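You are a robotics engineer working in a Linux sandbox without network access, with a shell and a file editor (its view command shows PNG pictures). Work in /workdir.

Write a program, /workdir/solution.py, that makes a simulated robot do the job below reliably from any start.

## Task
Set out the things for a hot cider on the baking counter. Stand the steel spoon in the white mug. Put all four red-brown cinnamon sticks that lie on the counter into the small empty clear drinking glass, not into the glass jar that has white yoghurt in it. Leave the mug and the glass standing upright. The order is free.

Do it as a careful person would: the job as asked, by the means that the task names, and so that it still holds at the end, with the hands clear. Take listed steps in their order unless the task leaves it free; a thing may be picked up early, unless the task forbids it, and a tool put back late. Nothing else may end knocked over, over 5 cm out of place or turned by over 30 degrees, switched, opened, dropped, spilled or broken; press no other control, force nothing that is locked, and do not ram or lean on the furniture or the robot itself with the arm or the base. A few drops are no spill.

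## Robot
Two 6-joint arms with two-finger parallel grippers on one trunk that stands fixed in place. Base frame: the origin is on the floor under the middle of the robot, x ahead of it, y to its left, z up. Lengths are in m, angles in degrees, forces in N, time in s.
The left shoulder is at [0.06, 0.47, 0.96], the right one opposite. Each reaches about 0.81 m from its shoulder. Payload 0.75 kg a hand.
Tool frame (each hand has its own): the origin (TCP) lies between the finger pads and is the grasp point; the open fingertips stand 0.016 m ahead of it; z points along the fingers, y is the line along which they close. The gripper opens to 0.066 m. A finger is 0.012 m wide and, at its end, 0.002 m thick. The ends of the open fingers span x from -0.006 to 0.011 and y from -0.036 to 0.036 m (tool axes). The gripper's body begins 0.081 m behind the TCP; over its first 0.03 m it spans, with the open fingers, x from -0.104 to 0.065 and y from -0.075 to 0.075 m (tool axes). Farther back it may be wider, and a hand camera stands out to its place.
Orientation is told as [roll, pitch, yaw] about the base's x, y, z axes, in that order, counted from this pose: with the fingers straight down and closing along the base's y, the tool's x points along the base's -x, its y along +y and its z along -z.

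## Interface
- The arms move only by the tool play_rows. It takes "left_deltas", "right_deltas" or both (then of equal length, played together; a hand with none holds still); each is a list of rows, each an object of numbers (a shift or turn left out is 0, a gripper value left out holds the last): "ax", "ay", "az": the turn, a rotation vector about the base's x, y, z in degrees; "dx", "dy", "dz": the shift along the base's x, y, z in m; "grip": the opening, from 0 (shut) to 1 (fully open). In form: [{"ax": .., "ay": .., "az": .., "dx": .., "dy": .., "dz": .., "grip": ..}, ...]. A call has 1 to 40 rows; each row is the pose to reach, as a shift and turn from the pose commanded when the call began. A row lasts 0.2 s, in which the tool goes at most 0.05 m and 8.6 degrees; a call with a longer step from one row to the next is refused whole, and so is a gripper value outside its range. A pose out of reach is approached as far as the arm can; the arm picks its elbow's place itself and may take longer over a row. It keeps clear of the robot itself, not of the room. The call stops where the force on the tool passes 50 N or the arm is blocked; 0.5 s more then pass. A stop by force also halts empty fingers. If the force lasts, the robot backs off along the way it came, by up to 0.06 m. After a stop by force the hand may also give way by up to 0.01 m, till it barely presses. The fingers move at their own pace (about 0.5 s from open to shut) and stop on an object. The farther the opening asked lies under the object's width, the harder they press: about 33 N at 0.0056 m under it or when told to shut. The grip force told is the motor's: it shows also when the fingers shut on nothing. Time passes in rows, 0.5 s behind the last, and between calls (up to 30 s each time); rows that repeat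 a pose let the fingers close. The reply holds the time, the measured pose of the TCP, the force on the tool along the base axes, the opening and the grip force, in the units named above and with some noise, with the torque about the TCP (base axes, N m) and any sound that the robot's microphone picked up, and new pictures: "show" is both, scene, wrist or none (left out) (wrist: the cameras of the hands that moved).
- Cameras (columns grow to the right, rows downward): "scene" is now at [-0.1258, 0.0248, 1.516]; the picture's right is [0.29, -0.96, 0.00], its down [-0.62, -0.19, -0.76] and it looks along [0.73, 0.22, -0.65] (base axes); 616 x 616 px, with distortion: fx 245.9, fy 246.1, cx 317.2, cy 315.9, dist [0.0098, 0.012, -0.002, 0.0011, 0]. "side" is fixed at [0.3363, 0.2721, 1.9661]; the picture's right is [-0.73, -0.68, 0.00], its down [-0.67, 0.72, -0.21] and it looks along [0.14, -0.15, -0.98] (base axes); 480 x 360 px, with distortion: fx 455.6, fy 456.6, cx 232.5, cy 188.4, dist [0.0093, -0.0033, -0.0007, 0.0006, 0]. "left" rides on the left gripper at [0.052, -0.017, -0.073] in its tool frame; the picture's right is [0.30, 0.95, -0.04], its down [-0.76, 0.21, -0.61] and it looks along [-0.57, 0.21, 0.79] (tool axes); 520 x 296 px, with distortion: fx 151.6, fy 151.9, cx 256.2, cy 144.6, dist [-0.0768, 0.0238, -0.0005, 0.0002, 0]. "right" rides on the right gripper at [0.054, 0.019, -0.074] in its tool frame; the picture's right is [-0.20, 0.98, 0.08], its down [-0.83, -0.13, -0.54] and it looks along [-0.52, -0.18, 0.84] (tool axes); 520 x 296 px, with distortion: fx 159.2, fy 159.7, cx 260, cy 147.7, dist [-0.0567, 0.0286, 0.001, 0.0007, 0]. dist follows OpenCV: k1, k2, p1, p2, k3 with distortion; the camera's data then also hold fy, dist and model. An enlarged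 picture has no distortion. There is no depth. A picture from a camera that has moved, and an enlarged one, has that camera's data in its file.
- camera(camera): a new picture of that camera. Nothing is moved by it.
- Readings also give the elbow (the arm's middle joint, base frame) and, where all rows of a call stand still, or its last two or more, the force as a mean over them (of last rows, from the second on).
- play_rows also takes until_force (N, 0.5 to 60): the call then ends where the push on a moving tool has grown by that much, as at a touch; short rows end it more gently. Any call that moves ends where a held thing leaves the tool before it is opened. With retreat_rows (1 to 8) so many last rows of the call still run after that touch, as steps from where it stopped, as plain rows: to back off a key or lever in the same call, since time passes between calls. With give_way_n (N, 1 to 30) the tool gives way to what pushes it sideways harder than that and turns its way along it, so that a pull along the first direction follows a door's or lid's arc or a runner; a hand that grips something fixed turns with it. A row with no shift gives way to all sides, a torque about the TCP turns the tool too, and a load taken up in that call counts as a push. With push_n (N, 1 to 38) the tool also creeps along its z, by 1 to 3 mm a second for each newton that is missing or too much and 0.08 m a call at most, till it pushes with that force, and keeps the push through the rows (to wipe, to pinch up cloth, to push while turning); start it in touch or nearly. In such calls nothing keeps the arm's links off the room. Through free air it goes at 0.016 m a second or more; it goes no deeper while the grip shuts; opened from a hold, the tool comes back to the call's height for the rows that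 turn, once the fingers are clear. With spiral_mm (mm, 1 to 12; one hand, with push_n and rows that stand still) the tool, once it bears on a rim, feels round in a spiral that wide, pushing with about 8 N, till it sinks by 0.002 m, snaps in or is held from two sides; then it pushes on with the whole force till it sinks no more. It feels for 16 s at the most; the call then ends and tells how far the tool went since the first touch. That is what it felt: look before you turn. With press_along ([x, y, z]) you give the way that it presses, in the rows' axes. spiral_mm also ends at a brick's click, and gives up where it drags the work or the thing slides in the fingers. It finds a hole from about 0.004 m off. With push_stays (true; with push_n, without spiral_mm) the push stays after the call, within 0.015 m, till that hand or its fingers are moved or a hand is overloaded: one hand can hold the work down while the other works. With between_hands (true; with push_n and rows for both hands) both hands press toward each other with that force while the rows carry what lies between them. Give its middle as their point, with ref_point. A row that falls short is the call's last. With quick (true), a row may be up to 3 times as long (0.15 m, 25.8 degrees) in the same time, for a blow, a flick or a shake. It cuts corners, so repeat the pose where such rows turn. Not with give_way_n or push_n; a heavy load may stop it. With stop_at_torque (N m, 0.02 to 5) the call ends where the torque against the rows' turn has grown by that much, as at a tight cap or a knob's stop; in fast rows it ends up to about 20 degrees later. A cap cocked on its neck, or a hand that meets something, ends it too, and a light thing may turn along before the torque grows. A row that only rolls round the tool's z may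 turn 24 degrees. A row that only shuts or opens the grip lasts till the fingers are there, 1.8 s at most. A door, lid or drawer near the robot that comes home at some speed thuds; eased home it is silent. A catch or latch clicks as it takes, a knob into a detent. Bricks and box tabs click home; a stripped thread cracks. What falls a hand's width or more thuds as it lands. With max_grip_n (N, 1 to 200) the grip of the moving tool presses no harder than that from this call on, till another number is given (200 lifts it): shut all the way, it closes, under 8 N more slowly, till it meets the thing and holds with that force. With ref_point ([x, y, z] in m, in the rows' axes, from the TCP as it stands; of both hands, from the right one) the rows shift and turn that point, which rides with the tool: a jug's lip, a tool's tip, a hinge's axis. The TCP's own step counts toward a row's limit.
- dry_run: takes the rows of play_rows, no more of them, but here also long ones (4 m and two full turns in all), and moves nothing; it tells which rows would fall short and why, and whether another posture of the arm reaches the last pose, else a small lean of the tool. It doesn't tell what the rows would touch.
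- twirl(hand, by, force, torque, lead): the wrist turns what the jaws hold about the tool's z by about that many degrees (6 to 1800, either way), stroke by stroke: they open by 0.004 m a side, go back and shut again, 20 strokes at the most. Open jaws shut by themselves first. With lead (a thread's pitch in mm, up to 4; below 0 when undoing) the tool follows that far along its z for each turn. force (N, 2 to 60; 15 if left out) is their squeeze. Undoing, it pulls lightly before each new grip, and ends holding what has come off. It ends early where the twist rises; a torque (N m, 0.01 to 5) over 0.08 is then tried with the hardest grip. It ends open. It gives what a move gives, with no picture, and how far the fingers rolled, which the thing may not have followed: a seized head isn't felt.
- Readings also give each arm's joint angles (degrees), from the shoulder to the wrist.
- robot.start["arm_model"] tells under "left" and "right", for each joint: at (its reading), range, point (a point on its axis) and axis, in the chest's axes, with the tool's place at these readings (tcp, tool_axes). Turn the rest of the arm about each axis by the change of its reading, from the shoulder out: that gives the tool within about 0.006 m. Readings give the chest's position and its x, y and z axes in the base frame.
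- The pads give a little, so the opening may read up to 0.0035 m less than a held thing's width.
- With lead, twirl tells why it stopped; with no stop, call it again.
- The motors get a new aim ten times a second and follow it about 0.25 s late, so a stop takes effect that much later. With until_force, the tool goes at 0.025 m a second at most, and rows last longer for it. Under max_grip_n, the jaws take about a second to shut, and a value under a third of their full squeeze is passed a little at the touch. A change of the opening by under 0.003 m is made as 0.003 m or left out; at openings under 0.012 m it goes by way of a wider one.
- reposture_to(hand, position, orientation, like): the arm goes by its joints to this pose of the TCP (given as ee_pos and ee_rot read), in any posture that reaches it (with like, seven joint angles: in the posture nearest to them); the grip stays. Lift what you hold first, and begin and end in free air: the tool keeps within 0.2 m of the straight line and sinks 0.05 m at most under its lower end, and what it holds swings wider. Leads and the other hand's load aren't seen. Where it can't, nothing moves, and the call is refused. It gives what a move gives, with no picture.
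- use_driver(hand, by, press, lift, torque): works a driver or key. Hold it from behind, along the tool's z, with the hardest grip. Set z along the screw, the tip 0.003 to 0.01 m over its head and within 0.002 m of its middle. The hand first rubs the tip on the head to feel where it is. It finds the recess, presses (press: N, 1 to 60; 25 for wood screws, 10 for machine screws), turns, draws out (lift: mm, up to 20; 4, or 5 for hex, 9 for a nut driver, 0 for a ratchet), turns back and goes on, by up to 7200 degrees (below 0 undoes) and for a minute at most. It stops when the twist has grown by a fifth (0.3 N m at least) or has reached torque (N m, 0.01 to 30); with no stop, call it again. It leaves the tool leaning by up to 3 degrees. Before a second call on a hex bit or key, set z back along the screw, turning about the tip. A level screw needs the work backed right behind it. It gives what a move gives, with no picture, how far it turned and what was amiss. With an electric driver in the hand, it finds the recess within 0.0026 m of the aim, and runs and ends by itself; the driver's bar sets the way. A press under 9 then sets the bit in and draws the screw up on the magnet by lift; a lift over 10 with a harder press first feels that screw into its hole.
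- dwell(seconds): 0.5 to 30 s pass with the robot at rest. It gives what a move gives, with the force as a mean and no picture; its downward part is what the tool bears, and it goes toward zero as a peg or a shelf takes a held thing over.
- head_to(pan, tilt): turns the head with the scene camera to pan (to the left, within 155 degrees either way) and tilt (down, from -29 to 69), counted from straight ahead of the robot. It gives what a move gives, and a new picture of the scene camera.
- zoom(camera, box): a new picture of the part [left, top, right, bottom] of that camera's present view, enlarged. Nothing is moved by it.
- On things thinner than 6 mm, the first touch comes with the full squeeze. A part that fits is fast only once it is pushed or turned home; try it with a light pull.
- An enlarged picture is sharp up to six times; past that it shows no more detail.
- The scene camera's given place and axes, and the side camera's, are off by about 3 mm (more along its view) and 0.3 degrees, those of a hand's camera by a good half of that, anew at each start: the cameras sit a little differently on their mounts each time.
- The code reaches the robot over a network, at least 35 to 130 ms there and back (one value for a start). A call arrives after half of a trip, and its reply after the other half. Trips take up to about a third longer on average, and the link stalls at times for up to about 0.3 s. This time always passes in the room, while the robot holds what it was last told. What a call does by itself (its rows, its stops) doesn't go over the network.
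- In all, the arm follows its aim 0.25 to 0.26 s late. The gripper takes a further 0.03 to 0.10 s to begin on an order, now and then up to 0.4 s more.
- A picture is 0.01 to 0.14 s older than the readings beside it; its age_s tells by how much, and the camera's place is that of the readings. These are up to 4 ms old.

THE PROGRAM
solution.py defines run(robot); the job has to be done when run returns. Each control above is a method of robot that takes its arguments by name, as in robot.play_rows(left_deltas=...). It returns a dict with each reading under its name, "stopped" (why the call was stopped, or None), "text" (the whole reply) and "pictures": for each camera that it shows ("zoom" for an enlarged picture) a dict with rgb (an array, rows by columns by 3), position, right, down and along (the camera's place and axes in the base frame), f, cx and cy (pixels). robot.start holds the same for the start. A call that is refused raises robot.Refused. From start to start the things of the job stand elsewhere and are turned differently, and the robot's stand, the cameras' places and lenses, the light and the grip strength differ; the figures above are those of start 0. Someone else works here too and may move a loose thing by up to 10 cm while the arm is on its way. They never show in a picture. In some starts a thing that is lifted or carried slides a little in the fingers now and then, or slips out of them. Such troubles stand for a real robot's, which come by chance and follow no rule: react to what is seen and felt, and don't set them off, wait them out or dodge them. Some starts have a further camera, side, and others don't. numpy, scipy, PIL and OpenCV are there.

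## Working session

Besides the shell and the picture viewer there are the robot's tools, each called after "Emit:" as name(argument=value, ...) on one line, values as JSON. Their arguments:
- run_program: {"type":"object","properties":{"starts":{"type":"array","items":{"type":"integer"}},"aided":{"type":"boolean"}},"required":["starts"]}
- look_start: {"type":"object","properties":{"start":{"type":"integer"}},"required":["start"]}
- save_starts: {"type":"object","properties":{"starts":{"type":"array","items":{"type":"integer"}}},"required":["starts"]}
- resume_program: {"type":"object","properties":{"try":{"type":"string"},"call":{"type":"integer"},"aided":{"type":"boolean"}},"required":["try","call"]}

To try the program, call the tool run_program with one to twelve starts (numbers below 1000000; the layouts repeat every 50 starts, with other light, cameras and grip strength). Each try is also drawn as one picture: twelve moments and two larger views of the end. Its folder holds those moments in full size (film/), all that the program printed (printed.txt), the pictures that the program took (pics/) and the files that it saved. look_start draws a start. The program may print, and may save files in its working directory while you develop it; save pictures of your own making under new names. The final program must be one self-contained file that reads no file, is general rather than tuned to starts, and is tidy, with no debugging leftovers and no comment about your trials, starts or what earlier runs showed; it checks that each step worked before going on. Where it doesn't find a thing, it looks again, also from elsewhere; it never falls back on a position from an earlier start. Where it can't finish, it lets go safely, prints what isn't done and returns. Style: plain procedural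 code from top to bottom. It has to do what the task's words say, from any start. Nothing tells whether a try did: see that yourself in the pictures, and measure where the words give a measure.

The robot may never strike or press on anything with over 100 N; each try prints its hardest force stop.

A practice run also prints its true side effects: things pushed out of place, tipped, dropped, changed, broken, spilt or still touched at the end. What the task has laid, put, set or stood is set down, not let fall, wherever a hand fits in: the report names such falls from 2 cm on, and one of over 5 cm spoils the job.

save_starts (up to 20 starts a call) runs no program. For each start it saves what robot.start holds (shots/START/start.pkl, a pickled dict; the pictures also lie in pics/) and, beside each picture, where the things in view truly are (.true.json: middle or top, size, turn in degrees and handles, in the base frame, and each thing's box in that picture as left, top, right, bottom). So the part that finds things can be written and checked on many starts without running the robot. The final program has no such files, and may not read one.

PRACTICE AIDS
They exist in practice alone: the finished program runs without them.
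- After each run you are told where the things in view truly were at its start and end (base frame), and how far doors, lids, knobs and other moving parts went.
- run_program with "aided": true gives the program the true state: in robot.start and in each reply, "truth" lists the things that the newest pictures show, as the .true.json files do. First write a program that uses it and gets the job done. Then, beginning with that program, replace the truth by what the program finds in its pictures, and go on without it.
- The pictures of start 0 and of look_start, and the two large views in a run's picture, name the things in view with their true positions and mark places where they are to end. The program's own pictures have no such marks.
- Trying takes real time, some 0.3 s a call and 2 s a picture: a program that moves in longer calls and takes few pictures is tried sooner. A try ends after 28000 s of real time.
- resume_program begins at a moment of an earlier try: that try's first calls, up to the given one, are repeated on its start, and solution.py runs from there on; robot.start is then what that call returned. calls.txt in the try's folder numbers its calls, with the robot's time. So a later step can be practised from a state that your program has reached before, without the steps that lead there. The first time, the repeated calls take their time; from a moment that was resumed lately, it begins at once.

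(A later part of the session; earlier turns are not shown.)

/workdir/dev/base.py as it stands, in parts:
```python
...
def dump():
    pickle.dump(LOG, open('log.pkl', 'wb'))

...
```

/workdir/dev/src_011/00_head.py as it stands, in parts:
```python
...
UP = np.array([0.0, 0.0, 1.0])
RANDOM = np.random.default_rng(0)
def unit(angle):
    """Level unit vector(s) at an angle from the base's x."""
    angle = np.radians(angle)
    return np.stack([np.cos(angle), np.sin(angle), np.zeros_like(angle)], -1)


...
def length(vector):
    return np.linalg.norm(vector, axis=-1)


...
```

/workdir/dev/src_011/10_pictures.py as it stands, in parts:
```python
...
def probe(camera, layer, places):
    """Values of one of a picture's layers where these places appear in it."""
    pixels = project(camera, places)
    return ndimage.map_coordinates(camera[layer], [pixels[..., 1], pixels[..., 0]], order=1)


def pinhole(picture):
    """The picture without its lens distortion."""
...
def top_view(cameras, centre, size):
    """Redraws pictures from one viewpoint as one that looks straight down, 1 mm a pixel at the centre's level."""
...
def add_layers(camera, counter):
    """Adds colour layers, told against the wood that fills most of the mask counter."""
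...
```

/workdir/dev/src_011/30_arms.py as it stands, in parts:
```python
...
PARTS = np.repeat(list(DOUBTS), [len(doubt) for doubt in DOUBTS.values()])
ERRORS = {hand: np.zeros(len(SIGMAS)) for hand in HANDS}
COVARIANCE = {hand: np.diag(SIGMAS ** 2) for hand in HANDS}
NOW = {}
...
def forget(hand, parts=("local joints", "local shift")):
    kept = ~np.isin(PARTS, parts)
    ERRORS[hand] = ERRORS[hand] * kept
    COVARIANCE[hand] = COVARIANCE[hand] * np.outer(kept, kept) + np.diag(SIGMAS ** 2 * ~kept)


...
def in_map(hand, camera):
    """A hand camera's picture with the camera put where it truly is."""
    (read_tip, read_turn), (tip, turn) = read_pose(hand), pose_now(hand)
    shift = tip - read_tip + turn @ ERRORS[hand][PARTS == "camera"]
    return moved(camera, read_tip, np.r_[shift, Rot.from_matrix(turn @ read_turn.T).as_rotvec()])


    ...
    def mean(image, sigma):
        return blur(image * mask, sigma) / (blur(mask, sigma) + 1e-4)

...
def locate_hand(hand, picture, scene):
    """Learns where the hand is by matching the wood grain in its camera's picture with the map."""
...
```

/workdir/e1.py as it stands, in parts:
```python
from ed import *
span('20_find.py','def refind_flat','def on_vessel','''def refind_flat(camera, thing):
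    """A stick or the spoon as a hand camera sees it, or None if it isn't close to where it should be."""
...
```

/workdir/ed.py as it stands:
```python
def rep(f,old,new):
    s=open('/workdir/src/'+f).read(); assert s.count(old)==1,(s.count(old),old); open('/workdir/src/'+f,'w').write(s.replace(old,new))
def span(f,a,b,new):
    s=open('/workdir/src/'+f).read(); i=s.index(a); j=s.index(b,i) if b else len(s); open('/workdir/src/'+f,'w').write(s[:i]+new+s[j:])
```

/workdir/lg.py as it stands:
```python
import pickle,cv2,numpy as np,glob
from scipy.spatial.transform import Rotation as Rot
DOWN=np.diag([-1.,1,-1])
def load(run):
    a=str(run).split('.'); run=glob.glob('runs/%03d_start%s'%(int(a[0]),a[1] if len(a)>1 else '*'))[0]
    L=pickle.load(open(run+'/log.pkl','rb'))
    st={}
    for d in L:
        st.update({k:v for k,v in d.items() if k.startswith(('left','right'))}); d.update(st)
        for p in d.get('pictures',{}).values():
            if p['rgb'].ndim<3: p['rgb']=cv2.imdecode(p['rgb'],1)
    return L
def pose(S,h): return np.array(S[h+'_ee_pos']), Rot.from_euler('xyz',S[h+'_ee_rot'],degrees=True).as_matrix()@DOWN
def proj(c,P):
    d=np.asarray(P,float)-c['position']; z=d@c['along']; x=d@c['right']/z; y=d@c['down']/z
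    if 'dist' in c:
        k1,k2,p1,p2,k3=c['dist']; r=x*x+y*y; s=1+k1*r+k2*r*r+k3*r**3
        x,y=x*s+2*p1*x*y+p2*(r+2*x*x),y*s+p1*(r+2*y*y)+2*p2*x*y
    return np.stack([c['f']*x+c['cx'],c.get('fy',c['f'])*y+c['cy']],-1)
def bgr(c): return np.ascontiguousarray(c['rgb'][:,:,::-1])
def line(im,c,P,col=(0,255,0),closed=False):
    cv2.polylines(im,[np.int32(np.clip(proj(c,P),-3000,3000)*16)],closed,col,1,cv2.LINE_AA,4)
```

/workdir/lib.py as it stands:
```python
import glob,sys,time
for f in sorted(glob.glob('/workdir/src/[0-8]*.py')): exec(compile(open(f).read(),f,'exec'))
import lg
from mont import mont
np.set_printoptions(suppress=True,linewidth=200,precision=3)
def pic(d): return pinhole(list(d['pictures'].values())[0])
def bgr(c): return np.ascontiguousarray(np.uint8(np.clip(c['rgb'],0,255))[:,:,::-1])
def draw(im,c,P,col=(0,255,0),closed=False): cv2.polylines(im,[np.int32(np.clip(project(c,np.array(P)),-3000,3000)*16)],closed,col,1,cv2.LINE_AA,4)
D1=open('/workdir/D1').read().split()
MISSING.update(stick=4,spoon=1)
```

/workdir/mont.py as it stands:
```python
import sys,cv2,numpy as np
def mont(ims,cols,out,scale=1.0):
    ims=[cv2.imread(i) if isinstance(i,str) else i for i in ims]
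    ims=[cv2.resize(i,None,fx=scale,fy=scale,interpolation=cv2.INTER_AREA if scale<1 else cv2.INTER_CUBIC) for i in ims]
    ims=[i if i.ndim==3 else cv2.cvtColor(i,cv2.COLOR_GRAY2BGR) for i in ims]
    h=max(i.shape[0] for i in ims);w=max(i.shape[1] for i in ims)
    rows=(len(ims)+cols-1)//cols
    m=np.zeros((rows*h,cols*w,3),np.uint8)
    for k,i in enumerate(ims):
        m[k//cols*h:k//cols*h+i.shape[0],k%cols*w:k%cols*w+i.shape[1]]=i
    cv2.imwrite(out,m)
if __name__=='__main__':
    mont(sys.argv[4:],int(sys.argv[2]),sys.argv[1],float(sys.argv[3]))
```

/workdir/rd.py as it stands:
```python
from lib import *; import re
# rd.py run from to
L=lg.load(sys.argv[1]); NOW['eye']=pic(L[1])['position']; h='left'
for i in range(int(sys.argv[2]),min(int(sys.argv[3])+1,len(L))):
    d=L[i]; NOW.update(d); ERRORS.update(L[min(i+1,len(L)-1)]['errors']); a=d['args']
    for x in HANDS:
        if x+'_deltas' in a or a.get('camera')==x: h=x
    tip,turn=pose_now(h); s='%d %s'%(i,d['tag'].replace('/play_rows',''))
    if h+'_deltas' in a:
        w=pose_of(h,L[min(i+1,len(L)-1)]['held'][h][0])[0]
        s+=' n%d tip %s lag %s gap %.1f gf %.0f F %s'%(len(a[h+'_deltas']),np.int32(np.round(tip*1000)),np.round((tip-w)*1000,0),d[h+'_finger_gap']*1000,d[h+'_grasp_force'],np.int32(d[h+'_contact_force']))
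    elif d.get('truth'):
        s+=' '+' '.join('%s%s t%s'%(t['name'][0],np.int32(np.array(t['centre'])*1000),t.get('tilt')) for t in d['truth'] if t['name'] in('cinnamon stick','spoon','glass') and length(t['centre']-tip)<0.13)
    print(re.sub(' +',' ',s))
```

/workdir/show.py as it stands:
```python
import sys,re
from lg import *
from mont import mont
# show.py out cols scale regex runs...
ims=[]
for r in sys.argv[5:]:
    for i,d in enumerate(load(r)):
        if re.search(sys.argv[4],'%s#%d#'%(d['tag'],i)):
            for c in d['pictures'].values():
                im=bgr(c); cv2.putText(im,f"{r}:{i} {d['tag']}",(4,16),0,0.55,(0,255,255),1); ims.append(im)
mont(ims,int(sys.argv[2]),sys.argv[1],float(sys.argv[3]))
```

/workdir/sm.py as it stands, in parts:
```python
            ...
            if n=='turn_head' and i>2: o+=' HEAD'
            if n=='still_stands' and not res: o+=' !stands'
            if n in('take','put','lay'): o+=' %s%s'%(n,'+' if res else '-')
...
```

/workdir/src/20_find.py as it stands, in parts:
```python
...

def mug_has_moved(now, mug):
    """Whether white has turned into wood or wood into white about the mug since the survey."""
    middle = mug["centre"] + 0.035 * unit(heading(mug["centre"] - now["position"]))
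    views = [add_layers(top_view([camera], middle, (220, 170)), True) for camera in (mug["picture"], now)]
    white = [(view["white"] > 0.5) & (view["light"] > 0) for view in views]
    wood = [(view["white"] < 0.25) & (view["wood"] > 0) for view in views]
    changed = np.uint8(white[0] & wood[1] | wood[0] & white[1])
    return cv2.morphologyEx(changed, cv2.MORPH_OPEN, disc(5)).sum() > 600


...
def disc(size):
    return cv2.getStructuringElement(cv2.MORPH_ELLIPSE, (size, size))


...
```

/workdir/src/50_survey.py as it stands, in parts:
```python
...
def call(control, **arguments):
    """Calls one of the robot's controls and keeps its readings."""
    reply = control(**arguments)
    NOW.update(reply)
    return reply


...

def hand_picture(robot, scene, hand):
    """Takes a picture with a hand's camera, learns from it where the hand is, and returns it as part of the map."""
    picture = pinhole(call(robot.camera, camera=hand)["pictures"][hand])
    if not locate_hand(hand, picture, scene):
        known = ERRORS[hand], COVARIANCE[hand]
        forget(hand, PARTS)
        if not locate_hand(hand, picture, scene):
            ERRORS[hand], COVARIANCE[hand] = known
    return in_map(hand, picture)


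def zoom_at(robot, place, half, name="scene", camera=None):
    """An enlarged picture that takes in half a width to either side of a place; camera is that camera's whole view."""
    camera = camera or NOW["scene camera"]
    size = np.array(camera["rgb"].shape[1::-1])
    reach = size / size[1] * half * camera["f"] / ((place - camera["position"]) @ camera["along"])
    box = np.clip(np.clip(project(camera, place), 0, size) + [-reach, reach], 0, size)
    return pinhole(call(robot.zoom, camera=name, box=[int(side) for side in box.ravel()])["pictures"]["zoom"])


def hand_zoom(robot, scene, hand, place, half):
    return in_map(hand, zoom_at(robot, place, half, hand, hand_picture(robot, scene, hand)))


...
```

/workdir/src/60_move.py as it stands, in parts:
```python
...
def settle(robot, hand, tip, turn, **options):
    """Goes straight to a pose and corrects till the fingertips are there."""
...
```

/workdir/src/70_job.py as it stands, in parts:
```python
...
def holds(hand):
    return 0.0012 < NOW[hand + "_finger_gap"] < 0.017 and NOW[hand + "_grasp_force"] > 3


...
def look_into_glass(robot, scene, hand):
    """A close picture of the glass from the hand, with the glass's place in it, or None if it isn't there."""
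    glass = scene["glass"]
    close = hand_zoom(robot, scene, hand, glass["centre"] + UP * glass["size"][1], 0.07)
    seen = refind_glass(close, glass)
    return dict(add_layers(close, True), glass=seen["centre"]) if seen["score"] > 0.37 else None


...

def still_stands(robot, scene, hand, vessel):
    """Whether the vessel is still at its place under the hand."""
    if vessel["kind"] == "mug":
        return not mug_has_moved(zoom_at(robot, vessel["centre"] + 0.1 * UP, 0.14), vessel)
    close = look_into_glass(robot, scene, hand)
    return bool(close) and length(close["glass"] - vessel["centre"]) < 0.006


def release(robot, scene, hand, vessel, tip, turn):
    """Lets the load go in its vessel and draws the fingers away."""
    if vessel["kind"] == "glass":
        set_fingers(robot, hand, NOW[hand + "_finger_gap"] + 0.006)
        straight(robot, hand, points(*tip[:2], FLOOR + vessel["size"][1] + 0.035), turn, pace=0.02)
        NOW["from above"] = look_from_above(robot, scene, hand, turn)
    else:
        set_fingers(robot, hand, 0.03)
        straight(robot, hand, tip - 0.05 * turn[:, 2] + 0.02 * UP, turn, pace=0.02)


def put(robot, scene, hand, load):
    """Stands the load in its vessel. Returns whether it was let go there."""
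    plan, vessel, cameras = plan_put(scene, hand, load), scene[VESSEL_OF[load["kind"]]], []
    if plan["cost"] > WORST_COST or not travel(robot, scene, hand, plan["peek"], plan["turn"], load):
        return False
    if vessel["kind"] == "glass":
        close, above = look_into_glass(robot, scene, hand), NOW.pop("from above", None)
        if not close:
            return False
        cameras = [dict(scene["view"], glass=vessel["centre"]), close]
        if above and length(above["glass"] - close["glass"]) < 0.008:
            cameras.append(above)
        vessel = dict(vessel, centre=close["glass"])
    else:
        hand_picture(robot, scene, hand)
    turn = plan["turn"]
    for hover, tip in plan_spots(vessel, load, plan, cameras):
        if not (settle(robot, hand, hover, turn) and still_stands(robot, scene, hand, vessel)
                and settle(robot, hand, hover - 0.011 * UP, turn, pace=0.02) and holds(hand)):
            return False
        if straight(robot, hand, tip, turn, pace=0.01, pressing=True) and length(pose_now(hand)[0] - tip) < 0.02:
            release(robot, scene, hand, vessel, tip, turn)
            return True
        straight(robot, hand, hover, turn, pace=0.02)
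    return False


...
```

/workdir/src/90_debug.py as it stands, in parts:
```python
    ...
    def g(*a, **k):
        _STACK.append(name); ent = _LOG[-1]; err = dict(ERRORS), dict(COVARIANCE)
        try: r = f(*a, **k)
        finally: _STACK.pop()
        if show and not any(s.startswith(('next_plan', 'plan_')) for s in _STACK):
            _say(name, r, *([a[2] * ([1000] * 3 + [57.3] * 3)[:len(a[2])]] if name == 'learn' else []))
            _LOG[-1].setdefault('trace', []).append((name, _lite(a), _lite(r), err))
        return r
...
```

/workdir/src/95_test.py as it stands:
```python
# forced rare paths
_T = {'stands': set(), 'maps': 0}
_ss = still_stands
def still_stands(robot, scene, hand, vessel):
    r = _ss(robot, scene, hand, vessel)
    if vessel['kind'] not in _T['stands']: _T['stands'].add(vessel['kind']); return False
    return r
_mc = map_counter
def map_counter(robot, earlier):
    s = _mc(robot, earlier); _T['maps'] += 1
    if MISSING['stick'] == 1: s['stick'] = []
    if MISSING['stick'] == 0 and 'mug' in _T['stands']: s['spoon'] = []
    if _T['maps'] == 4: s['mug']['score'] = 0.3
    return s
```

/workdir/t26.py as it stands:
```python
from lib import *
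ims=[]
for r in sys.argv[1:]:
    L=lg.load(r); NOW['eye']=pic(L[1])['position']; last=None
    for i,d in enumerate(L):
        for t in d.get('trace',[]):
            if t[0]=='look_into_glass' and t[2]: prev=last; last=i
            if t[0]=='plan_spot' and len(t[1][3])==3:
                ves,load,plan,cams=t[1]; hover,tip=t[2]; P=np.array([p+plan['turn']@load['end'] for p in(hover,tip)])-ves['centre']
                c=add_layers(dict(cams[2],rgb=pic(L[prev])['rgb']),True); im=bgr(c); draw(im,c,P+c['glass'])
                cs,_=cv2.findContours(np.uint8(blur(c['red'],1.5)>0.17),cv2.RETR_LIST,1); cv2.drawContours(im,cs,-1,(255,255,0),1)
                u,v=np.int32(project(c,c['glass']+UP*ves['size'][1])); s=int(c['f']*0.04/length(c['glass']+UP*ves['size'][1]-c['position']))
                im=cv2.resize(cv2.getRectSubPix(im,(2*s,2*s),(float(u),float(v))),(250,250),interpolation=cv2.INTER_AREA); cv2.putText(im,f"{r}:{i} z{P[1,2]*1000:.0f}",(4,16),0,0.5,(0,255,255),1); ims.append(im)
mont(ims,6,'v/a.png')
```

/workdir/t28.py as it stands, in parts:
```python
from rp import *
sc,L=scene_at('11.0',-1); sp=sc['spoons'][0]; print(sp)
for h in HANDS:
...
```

```bash
cd /workdir; python3 sm.py 12.0 12.3 12.14 | cut -c1-130; python3 show.py v/a.png 3 0.6 'put/(look_into_glass|still_stands)/zoom(left|right)#([0-9]{2})#' 12.0 12.14 12.3
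```

```text
12.0 1095 
 10 S4/1 l c2 st t45 s0 f0.82 f- take-
 24 S4/1 l c2 st t45 s0 f0.81 f0.80 g10.6/12 take+ p2 v0.64 v0.28 !stands put- lay-
 57 S4/1 l c2 st t45 s0 f0.79 f0.76 g10.6/13 take+ p2 v0.61 v0.28 !stands put- lay- HEAD
 97 S4/1 l c3 st t38 s0 f0.84 f0.79 g10.6/10 take+ p3 v0.63 v0.30 !stands put- lay-
 132 S4/1 l c2 st t45 s0 f0.81 f0.79 g10.8/9 take+ p2 v0.67 v0.26 !stands put- lay-
 165 S4/1 l c2 st t45 s0 f0.80 f0.79 g10.8/9 take+ p2 v0.63 v0.30 !stands put- lay-
 198 S4/1 l c3 st t45 s0 f0.80 f0.80 g10.6/10 take+ p2 v0.64 v0.31 !stands put- lay-
 231 S4/1 l c2 st t45 s0 f0.82 f0.78 g10.6/12 take+ p2 v0.67 v0.23 !stands put- !loc250 !loc250 lay-
 265 S4/1 l c3 st t38 s0 f0.83 f0.80 g10.8/9 take+ p3 v0.69 v0.24 !stands put- lay-
 297 S4/1 l c2 st t45 s0 f0.82 f0.78 g10.6/10 take+ p2 v0.63 v0.31 !stands put- lay-
 332 S4/1 l c3 st t38 s0 f0.91 f0.89 g10.8/9 take+ p3 v0.65 v0.30 !stands put- lay-
 364 S4/1 l c3 st t45 s12 f0.88 f0.83 g10.5/15 take+ p2 v0.66 v0.30 !stands put- lay-
 400 S4/1 l c3 st t45 s0 f0.81 f0.79 g10.8/9 take+ p2 v0.68 v0.27 !stands put- lay-
 433 S4/1 l c2 st t45 s0 f0.82 f0.76 g10.8/9 take+ p2 v0.63 v0.29 !stands put- lay-
 466 S4/1 l c3 st t38 s0 f0.84 f0.83 g10.8/10 take+ p3 v0.68 v0.25 !stands put- lay-
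 499 S4/1 l c4 st t45 s0 f0.80 f0.78 g10.5/14 take+ p2 v0.64 v0.30 !stands put- lay-
 533 S4/1 l c4 sp t35 s10 f0.77 f0.67 g10.6/32 take+ p0 !stands put- lay-
 561 S4/1 l c5 sp t35 s10 f0.69 f0.63 g10.5/33 take+ p0 put+
 586 S4/0 ch - cinf l c2 st t45 s0 f0.82 f0.77 g10.6/12 take+ p2 v0.63 v0.32 !stands put- lay-
 620 S4/0 l c2 st t45 s0 f0.80 f0.75 g10.8/9 take+ p2 v0.65 v0.33 !stands put- lay-
 653 S4/0 l c2 st t45 s0 f0.81 f0.77 g10.8/8 take+ p2 v0.61 v0.35 !stands put- lay-
 687 S4/0 l c2 st t45 s0 f0.87 f0.83 g10.6/10 take+ p2 v0.62 v0.31 !stands put- lay-
 721 S4/0 l c3 st t38 s0 f0.67 f0.63 g10.9/8 take+ p2 v0.65 v0.31 !stands put- lay-
 755 S4/0 l c3 st t45 s-12 f0.78 f0.74 g10.6/10 take+ p2 v0.63 v0.28 !stands put- lay-
 788 S4/0 l c2 st t45 s0 f0.92 !loc792 f- take-
 801 S4/0 l c3 st t45 s0 f0.83 f0.81 g10.6/10 take+ p2 v0.61 v0.29 !stands put- lay-
 833 S4/0 l c2 st t45 s0 f0.90 f0.84 g10.4/15 take+ p2 v0.60 v0.23 !stands put- lay-
 864 S4/0 l c3 st t45 s0 f0.80 f0.79 g10.5/15 take+ p2 v0.63 v0.25 !stands put- lay-
 898 S4/0 l c2 st t45 s0 f0.81 f0.78 g10.6/12 take+ p2 v0.68 v0.28 !stands put- lay-
 932 S4/0 l c2 st t45 s0 f0.86 f0.83 g10.5/15 take+ p2 v0.60 v0.31 !stands put- lay-
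 965 S4/0 l c3 st t45 s0 f0.92 f0.90 g10.5/15 take+ p2 v0.62 v0.30 !stands put- lay-
 999 S4/0 l c2 st t45 s0 f0.91 f0.91 g10.4/14 take+ p2 v0.60 v0.26 !stands put- lay-
 1031 S4/0 l c3 st t45 s-12 f0.82 f0.76 g10.9/9 take+ p2 v0.62 v0.31 !stands put- lay-
 1062 S4/0 l c2 st t45 s0 f0.83 f0.82 g10.6/11 take+ p2 v0.59 v0.25 !stands put- lay-
 1094 S4/0
12.3 802 
 10 S4/1 l c2 st t45 s-12 f0.81 f- take-
 23 S4/1 l c2 st t38 s0 f0.82 f0.78 g9.5/12 take+ p2 v0.72 v0.26 !stands put- lay-
 55 S4/1 l c1 st t45 s0 f0.84 f0.86 g9.5/16 take+ p1 v0.78 v0.39 v0.65 put+ HEAD
 95 S3/1 ch l c2 st t45 s-12 f0.83 f0.75 g9.5/16 take+ p1 v0.79 v0.48 v0.61 put+
 128 S2/1 ch l c1 st t45 s0 f0.79 f0.75 g9.5/17 take+ p1 v0.71 v0.49 v0.61 put+
 162 S1/1 ch l c3 st t38 s12 f0.90 f0.91 g9.2/16 take+ p2 v0.58 v0.21 !stands put- lay-
 193 S0/1
 200 S0/1 LOOK1 l c3 st t38 s0 f0.85 f0.86 g9.2/17 take+ p2 v0.59 v0.22 !stands put- lay-
 247 S0/1
 254 S0/1 LOOK1 l c1 st t45 s0 f0.86 f0.79 g9.5/16 take+ p1 v0.68 v0.24 !stands put- lay-
 304 S0/1
 311 S0/1 LOOK1 l c3 st t45 s12 f0.86 f0.81 g9.5/17 take+ p1 v0.78 v0.35 !stands put- lay-
 360 S0/1
 367 S0/1 LOOK1 l c1 st t45 s0 f0.84 f0.77 g9.5/17 take+ p1 v0.66 v0.23 !stands put- lay-
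 418 S0/1
 425 S0/1 LOOK1 l c3 st t38 s0 f0.88 f0.80 g9.5/17 take+ p2 v0.69 v0.24 !stands put- lay-
 475 S0/1
 482 S0/1 LOOK1 l c3 st t38 s12 f0.90 f0.84 g9.5/15 take+ p2 v0.65 v0.24 !stands put- lay-
 531 S0/1
 538 S0/1 LOOK1 l c1 st t45 s0 f0.82 f0.79 g10.0/8 take+ p1 v0.71 v0.36 !stands put- lay-
 587 S0/1
 594 S0/1 LOOK1 l c2 st t45 s0 f0.80 f0.75 g9.5/14 take+ p1 v0.78 v0.35 !stands put- lay-
 641 S0/1
 648 S0/1 LOOK1 l c1 st t45 s0 f0.84 f0.87 g9.7/10 take+ p1 v0.71 v0.36 !stands put- lay-
 694 S0/1
 701 S0/1 LOOK1 l c3 st t38 s0 f0.86 f0.85 g9.5/18 take+ p2 v0.62 v0.25 !stands put- lay-
 747 S0/1 r c1 sp t15 s0 f0.74 f0.75 g9.7/33 take+ p1 !stands put- lay-
 775 S0/1 r c1 sp t25 s10 f0.88 f0.89 g10.0/33 take+ p0 put+
 801 S0/0 ch - cinf
12.14 1119 
 10 S4/1 l c6 st t45 s0 f0.75 f0.77 g9.2/14 take+ p6 v0.65 v0.17 !stands put- lay-
 43 S4/1 l c7 st t45 s0 f0.78 f0.89 g9.0/16 take+ p7 v0.50 v0.16 !stands put- lay-
 76 S4/1 l c7 st t45 s0 f- take- HEAD
 93 S4/1 l c7 st t45 s0 f0.81 f0.87 g9.1/17 take+ p6 v0.64 v0.18 !stands put- lay-
 125 S4/1 l c8 st t45 s12 f0.76 f0.94 g9.0/15 take+ p7 v0.58 v0.20 !stands put- lay-
 158 S4/1 l c8 st t45 s0 f0.77 f0.85 g9.0/16 take+ p8 v0.64 v0.17 !stands put- lay-
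 192 S4/1 l c8 st t45 s-12 f0.75 f0.86 g9.0/16 take+ p9 v0.51 v0.16 !stands put- lay-
 227 S4/1 l c8 st t45 s0 f0.70 f0.83 g9.1/15 take+ p9 v0.53 v0.16 !stands put- lay-
 261 S4/1 l c8 st t45 s12 f0.70 f0.94 g9.1/14 take+ p7 v0.57 v0.18 !stands put- lay-
 293 S4/1 l c8 st t45 s0 f0.73 f0.86 g8.9/17 take+ p7 v0.56 v0.16 !stands put- lay-
 327 S4/1 l c8 st t45 s0 f0.72 f0.87 g9.2/14 take+ p8 v0.65 v0.19 !stands put- lay-
 361 S4/1 l c9 st t38 s0 f0.80 f0.80 g8.9/16 take+ p9 v0.43 v0.15 !stands put- lay-
 394 S4/1 l c8 st t45 s12 f0.69 f0.85 g9.1/16 take+ p8 v0.63 v0.15 !stands put- lay-
 429 S4/1 l c7 st t38 s0 f0.89 f0.86 g9.0/16 take+ p8 v0.54 v0.14 !stands put- lay-
 462 S4/1 l c7 st t38 s0 f0.90 f0.89 g9.0/16 take+ p7 v0.48 v0.14 !stands put- lay-
 495 S4/1 l c8 st t45 s0 f0.57 f0.72 g8.9/16 take+ p7 v0.56 v0.16 !stands put- lay-
 528 S4/1 r c1 sp t15 s0 f0.76 f0.90 g10.2/33 take+ p1 !stands put- lay-
 558 S4/1 r c1 sp t25 s10 f0.92 f0.89 g10.3/33 take+ p0 put+
 585 S4/0 ch - cinf l c8 st t45 s0 f0.74 f0.87 g9.1/15 take+ p7 v0.64 v0.17 !stands put- lay-
 619 S4/0 l c8 st t45 s0 f0.78 f0.97 g9.0/16 take+ p7 v0.62 v0.17 !stands put- lay-
 651 S4/0 l c9 st t45 s12 f0.73 f0.83 g9.0/16 take+ p9 v0.56 v0.13 !stands put- lay-
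 685 S4/0 l c9 st t45 s-12 f0.77 f0.80 g9.0/16 take+ p8 v0.56 v0.15 !stands put- lay-
 719 S4/0 l c10 st t38 s12 f0.92 f0.92 g9.0/16 take+ p7 v0.42 v0.12 !stands put- lay-
 751 S4/0 l c7 st t45 s0 f0.79 f0.95 g9.2/14 take+ p7 v0.65 v0.16 !stands put- lay-
 783 S4/0 l c8 st t45 s12 f0.77 f0.95 g9.2/11 take+ p7 v0.61 v0.20 !stands put- lay-
 817 S4/0 l c7 st t45 s0 f0.79 f0.84 g9.0/14 take+ p7 v0.62 v0.17 !stands put- lay-
 851 S4/0 l c7 st t45 s0 f0.76 f0.80 g9.1/16 take+ p7 v0.65 v0.15 !stands put- lay-
 885 S4/0 l c8 st t45 s0 f0.75 f0.82 g9.1/17 take+ p7 v0.65 v0.17 !stands put- lay-
 919 S4/0 l c7 st t45 s0 f0.79 f0.97 g8.9/18 take+ p7 v0.59 v0.16 !stands put- lay-
 951 S4/0 l c7 st t45 s0 f0.72 f0.93 g9.1/15 take+ p7 v0.62 v0.18 !stands put- lay-
 983 S4/0 l c8 st t38 s0 f0.89 f0.87 g9.1/16 take+ p8 v0.54 v0.13 !stands put- lay-
 1016 S4/0 l c8 st t45 s0 f0.73 f0.85 g9.0/17 take+ p7 v0.64 v0.21 !stands put- lay-
 1051 S4/0 l c9 st t45 s0 f0.72 f0.87 g8.9/17 take+ p7 v0.55 v0.16 !stands put- lay-
 1085 S4/0 l c8 st t45 s0 f0.70 f0.83 g9.0/14 take+ p9 v0.54 v0.15 !stands put- lay-
 1118 S4/0
```

View /workdir/v/a.png

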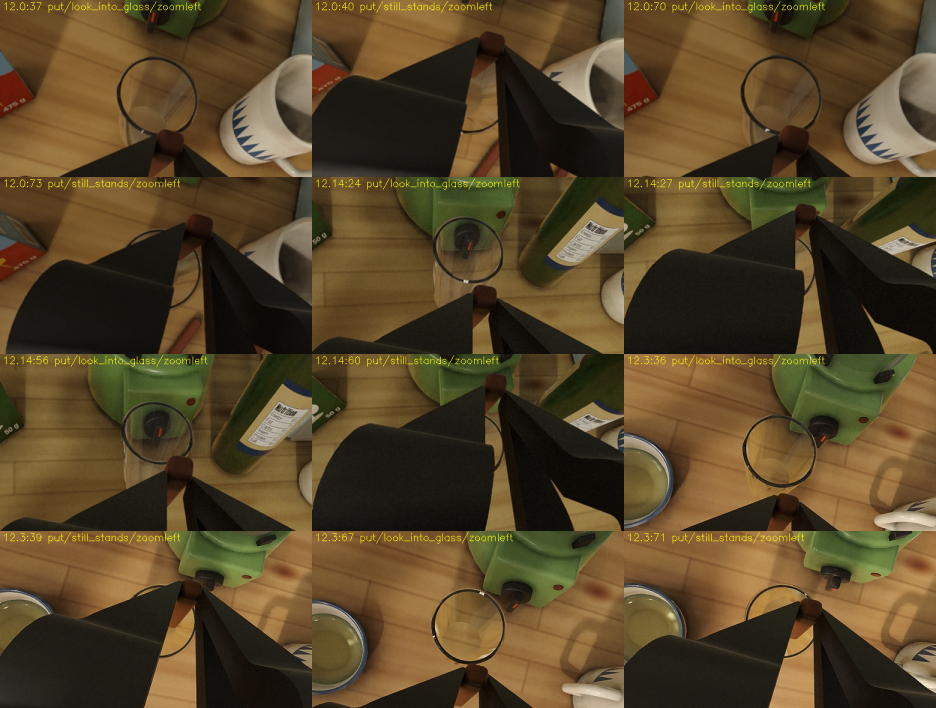

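```bash
cd /workdir; cat > t36.py <<'E'
from lib import *
import pickle
out=[]
for r in '12.0 12.3 12.14'.split():
    L=lg.load(r)
    for i,d in enumerate(L):
        for n,a,res,e in d.get('trace',[]):
            if n=='refind_glass':
                cam=dict(a[0],rgb=pic(d)['rgb']); g=a[1]
                view=top_view([cam], g["centre"] + UP * g["size"][1], (300, 300)); view['rgb']=np.uint8(view['rgb']+0.5)
                if 'still' in d['tag']: out.append((r,i,'hover',view,peek))
                elif 'release' not in d['tag']: peek=res; out.append((r,i,'peek',view,res))
    del L
pickle.dump(out,open('dev/rims.pkl','wb'))
E
python3 t36.py; cat > t37.py <<'E'
from lib import *
import pickle
R=pickle.load(open('dev/rims.pkl','rb'))
def chk(cam,g):
    view = add_layers(top_view([cam], g["centre"] + UP * g["size"][1], (160, 160)), True)
    view['open']=cv2.erode(view['light']+view['line'],disc(9))
    rim=g['centre']+UP*g['size'][1]+0.965*g['size'][0]*unit(np.arange(0,360,4))
    vis=probe(view,'open',rim)>-0.9
    return vis.mean(), np.tanh(probe(view,'near line',rim[vis])/0.5).mean() if vis.any() else 1
for run in '12.0 12.3 12.14'.split():
  for st in('hover','peek'):
    G=np.array([[chk(v,dict(g,centre=g['centre']+d*unit(RANDOM.random()*360))) for d in(0,0.01,0.02,0.03,0.05)] for r,i,s,v,g in R if s==st and r==run])
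    print(run,st,'vis',np.percentile(G[:,0,0],[0,10,50,100]),'true',np.percentile(G[:,0,1],[0,10,50]),'moved',np.percentile(G[:,1:,1][G[:,1:,0]>0.1],[50,80,90,100]))
E
python3 t37.py
```

```text
12.0 hover vis [0.111 0.122 0.328 0.5  ] true [0.496 0.53  0.602] moved [0.11  0.251 0.292 0.589]
12.0 peek vis [0.778 0.844 0.883 0.933] true [0.655 0.663 0.688] moved [0.154 0.185 0.211 0.258]
12.3 hover vis [0.133 0.138 0.222 0.578] true [0.566 0.645 0.697] moved [0.126 0.19  0.235 0.554]
12.3 peek vis [0.844 0.856 0.9   1.   ] true [0.662 0.667 0.708] moved [0.211 0.273 0.286 0.361]
12.14 hover vis [0.078 0.089 0.111 0.189] true [0.256 0.47  0.546] moved [0.104 0.162 0.187 0.243]
12.14 peek vis [0.856 0.878 0.922 1.   ] true [0.537 0.559 0.606] moved [0.18  0.218 0.245 0.278]
```

```bash
cd /workdir; python3 - <<'E'
from ed import *
rep('20_find.py','''def mug_has_moved(''','''def glass_has_moved(camera, glass):
    """Whether the rim is missing where a hand camera should see it past the dark fingers."""
    top = glass["centre"] + UP * glass["size"][1]
    view, rim = add_layers(top_view([camera], top, (160, 160)), True), top + 0.965 * glass["size"][0] * unit(np.arange(0, 360, 4))
    view["backdrop"] = cv2.erode(view["light"] + view["line"], disc(9))
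    rim = rim[probe(view, "backdrop", rim) > -0.9]
    return len(rim) > 9 and np.tanh(probe(view, "near line", rim) / 0.5).mean() < 0.3


def mug_has_moved(''')
span('70_job.py','def still_stands','def release','''def seems_moved(robot, scene, hand, vessel):
    """A last look at the vessel under the hand. It is left out where a survey has proved it wrong before."""
    top = vessel["centre"] + UP * vessel["size"][1]
    if length(top - NOW.get("doubted", 0)) < 0.005:
        return False
    if vessel["kind"] == "mug":
        has_moved = mug_has_moved(zoom_at(robot, top, 0.14), vessel)
    else:
        has_moved = glass_has_moved(hand_zoom(robot, scene, hand, top, 0.07), vessel)
    if has_moved:
        NOW["doubted"] = top
    return has_moved


''')
rep('70_job.py','''        if not (settle(robot, hand, hover, turn) and still_stands(robot, scene, hand, vessel)
                and settle(robot, hand, hover - 0.011 * UP, turn, pace=0.02) and holds(hand)):
            return False
''','''        if not settle(robot, hand, hover, turn) or seems_moved(robot, scene, hand, vessel):
            return False
        if not settle(robot, hand, hover - 0.011 * UP, turn, pace=0.02) or not holds(hand):
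            return False
''')
rep('70_job.py','''    return dict(add_layers(close, True), glass=seen["centre"]) if seen["score"] > 0.37 else None
''','''    least = 0.25 if length(seen["centre"] - glass["centre"]) < 0.004 else 0.4
    return dict(add_layers(close, True), glass=seen["centre"]) if seen["score"] > least else None
''')
rep('90_debug.py','still_stands','seems_moved')
E
rm src/95_test.py; sed -i "s/if n=='still_stands' and not res: o+=' !stands'/if n=='seems_moved' and res: o+=' !stands'/" sm.py; ./mk.sh; grep -E '^(24[5-9]|25[0-9]|78[89]|79[0-9]|80[0-5]) ' runs/012_start0/trace.txt | cut -c1-260;  python3 show.py v/a.png 3 0.8 '#(250|790|792|803)#' 12.0; python3 t16.py 12.0 12.14 | tail -20
```

```text
1320 solution.py
246 learn True (0.1957,1.093,0.3256,0.0264,0.1486,0.0441)
246 locate_hand True
247 refind_glass {kind=glass centre=(0.6719,0.3049,0.9) size=(0.0342,0.0933) score=0.22968856}
247 look_into_glass None
247 still_stands False
247 put False
247 plan_lay [(0.51,0.2957,0.9064) .]
250 learn False (-1.018,-11.92,1.101,0.3621,0.0712,0.391)
250 locate_hand False
250 locate_hand False
253 learn True (0.6869)
253 touch_down True
256 lay None
788 learn True (-0.1164,-0.8817,-0.7121,0.0956,-0.0761,0.1279)
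788 locate_hand True
788 survey {glass={kind=glass centre=(0.673,0.3042,0.9) size=(0.0342,0.0933) score=0.7323} mug={kind=mug centre=(0.7014,0.1686,0.9) size=(0.0434,0.1094) score=0.6025} stick=[{kind=stick centre=(0.5107,0.3241,0.9) yaw=75.3 length=0.0748 score=0.8828} {kind=stic
788 plan_next {cost=2.188 thing={kind=stick centre=(0.5106,0.1205,0.9) yaw=104.9 length=0.075 score=0.8383} hand=left end=180 grasp=(45,0,0.0245)}
790 learn True (0.3332,-1.314,-0.4967,-0.359,-0.2386,0.1804)
790 locate_hand True
790 refind_flat {kind=stick centre=(0.5106,0.1199,0.9) yaw=104 length=0.075 score=0.9161}
792 learn False (-0.3535,-7.143,-0.361,-0.0223,-0.1404,0.1151)
792 locate_hand False
792 learn True (3.48,-12.12,-3.223,-0.1428,1.244,0.2221)
792 locate_hand True
792 refind_flat None
792 take False
800 learn True (-1.701,11.34,0.2407,0.7913,-0.1146,0.8703)
800 locate_hand True
801 learn True (-0.1453,-0.8063,-0.2969,0.0639,-0.0345,0.1226)
801 locate_hand True
801 survey {glass={kind=glass centre=(0.6729,0.3043,0.9) size=(0.0342,0.0933) score=0.7426} mug={kind=mug centre=(0.7015,0.1687,0.9) size=(0.0434,0.1094) score=0.6021} stick=[{kind=stick centre=(0.5107,0.3241,0.9) yaw=75.32 length=0.0749 score=0.8809} {kind=st
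801 plan_next {cost=3.081 thing={kind=stick centre=(0.5379,0.0378,0.9) yaw=11.8 length=0.0748 score=0.811} hand=left end=0 grasp=(45,0,0.0244)}
803 learn True (-0.3093,8.919,1.386,0.2786,0.7508,0.1842)
803 locate_hand True
803 refind_flat {kind=stick centre=(0.538,0.0365,0.9) yaw=11.13 length=0.0748 score=0.8341}
805 learn True (-0.1851,0.6442,-0.1874,0.0837,-0.1344,0.07)
805 locate_hand True
805 refind_flat {kind=stick centre=(0.5386,0.0373,0.9) yaw=11.58 length=0.0748 score=0.8127}Traceback (most recent call last):
  File "/workdir/t16.py", line 12, in <module>
    off=np.median([s['centre']+0.005*UP-P[length(P-s['centre']).argmin()] for s in t[2]['sticks']],0)
                                                                                   ~~~~^^^^^^^^^^
KeyError: 'sticks'
```

View /workdir/v/a.png

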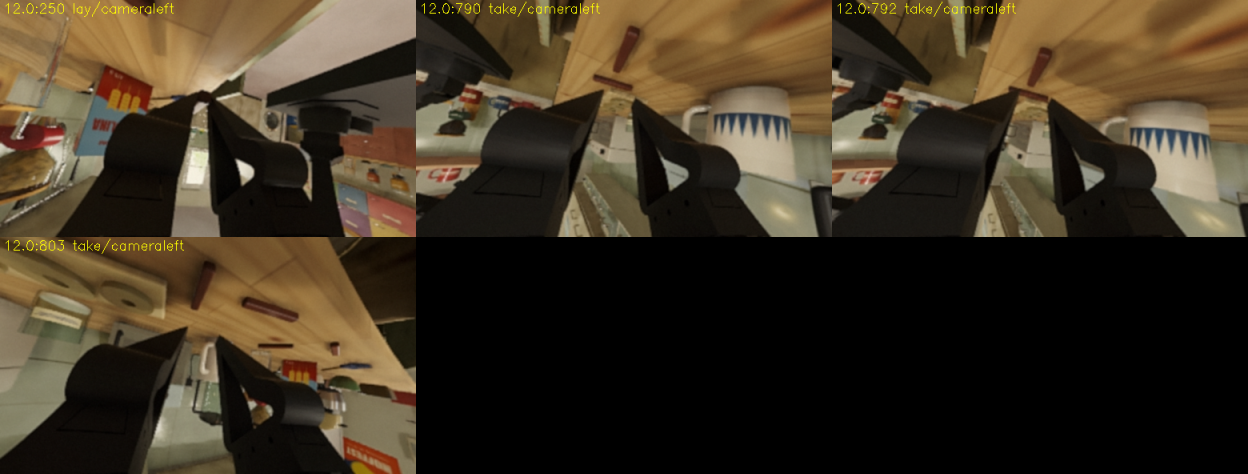

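```bash
cd /workdir; python3 - <<'E'
from ed import *
span('50_survey.py','def hand_picture','def zoom_at','''def hand_picture(robot, scene, hand, afresh=False):
    """A hand camera's picture in the map. It corrects where the hand is thought to be, afresh even from scratch."""
    picture = pinhole(call(robot.camera, camera=hand)["pictures"][hand])
    if not locate_hand(hand, picture, scene) and afresh:
        known = ERRORS[hand], COVARIANCE[hand]
        forget(hand, PARTS)
        if not locate_hand(hand, picture, scene):
            ERRORS[hand], COVARIANCE[hand] = known
    return in_map(hand, picture)


''')
rep('50_survey.py','''                hand_picture(robot, scene, hand)
''','''                hand_picture(robot, scene, hand, afresh=True)
''')
E
sed -i "s/\['sticks'\]/['stick']/g; s/\['spoons'\]/['spoon']/g" t16.py t26.py rd.py ev.py; ./mk.sh; cat t16.py ev.py; python3 t16.py 12.14 | tail -8
```

```text
1320 solution.py
from lib import *; import re
# in-hand pose of the load by truth: offset of its centre from the foretold (along, face, y) in mm, tilt
for r in sys.argv[1:]:
    L=lg.load(r); NOW['eye']=pic(L[1])['position']; load=None; o=''; off=None
    for i,d in enumerate(L):
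        NOW.update(d); ERRORS.update(L[min(i+1,len(L)-1)]['errors'])
        for t in d.get('trace',[]):
            if t[0]=='take': load=t[2]; h=t[1][2]['hand']; o+='\n %s %s:'%(h[0],load and load['kind']); last=None
            if t[0]=='survey' and off is None:
                sc=map_errors(L[-1]['errors']['left'])[3]; TT=[x for e in L[:i+1] for x in e.get('truth',[]) if x['name']=='cinnamon stick']
                P=np.array([NOW['eye']+sc*(np.array(x['centre'])-NOW['eye']) for x in TT])
                off=np.median([s['centre']+0.005*UP-P[length(P-s['centre']).argmin()] for s in t[2]['stick']],0)
        if load and d[h+'_grasp_force']<2: load=None
        if d.get('stopped'): o+=' STOP%d'%i
        if load and d['pictures'] and d.get('truth') and 'zoom'+h not in d['tag']:
            tip,turn=pose_now(h)
            c=tip+turn@(load['end']-load['along']*load['length']/2)
            T=[t for t in d['truth'] if t['name']==('spoon' if load['kind']=='spoon' else 'cinnamon stick')]
            if T:
                t=min(T,key=lambda t:length(t['centre']-c))
                P=NOW['eye']+sc*(np.array(t['centre'])-NOW['eye'])+off; e=(P-c)@turn
                v=np.r_[e@load['along']*1e3,e@np.cross(load['along'],[0,1,0])*1e3,e[1]*1e3]
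                ft=np.degrees(np.arccos(-(turn@np.cross(load['along'],[0,1,0]))[2]*-1))
                v=np.r_[v,t['tilt']-ft]
                if length(e)<0.06 and (last is None or abs(v-last).max()>3): o+=' %d[%.0f %.0f %.0f t%.0f]'%(i,*v); last=v
    print(r,o)
from lib import *; import re
# ev.py runs: true moves of glass and mug, and end state
for r in sys.argv[1:]:
    L=lg.load(r); last={}; o=[]
    for i,d in enumerate(L):
        if not d['pictures']: continue
        for t in d.get('truth',[]):
            if t['name'] in('glass','mug') and abs(t['centre'][1])<0.5:
                c=np.array(t['centre']); n=t['name']
                if n in last and length(c-last[n][0])>0.002: o.append('%s %d-%d %s %s'%(n,last[n][1],i,d['tag'][:4],np.int32(np.round((c-last[n][0])*1000))))
                last[n]=c,i
    print(r,re.sub(' +',' ','; '.join(o)))Traceback (most recent call last):
  File "/workdir/t16.py", line 8, in <module>
    if t[0]=='take': load=t[2]; h=t[1][2]['hand']; o+='\n %s %s:'%(h[0],load and load['kind']); last=None
                                                                                 ~~~~^^^^^^^^
TypeError: 'bool' object is not subscriptable
```

```bash
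cd /workdir; sed -i "s/load=t\[2\]; h=/load=t[2] and load_of(t[1][2]['thing'],t[1][2]['grasp']); h=/" t16.py; python3 t16.py 12.0 | tail -5
```

```text
 l stick: 944[-1 -7 -1 t-1] 951[5 -3 -2 t-0]
 l stick: 977[-2 -7 -1 t0] 984[-5 -3 5 t1]
 l stick: 1010[-2 -6 -1 t0] 1017[-5 -3 5 t0]
 l stick: 1042[-0 -6 -0 t0] 1048[1 -1 3 t-0]
 l stick: 1073[-2 -6 -1 t-1] 1080[-3 -3 3 t-0]
```

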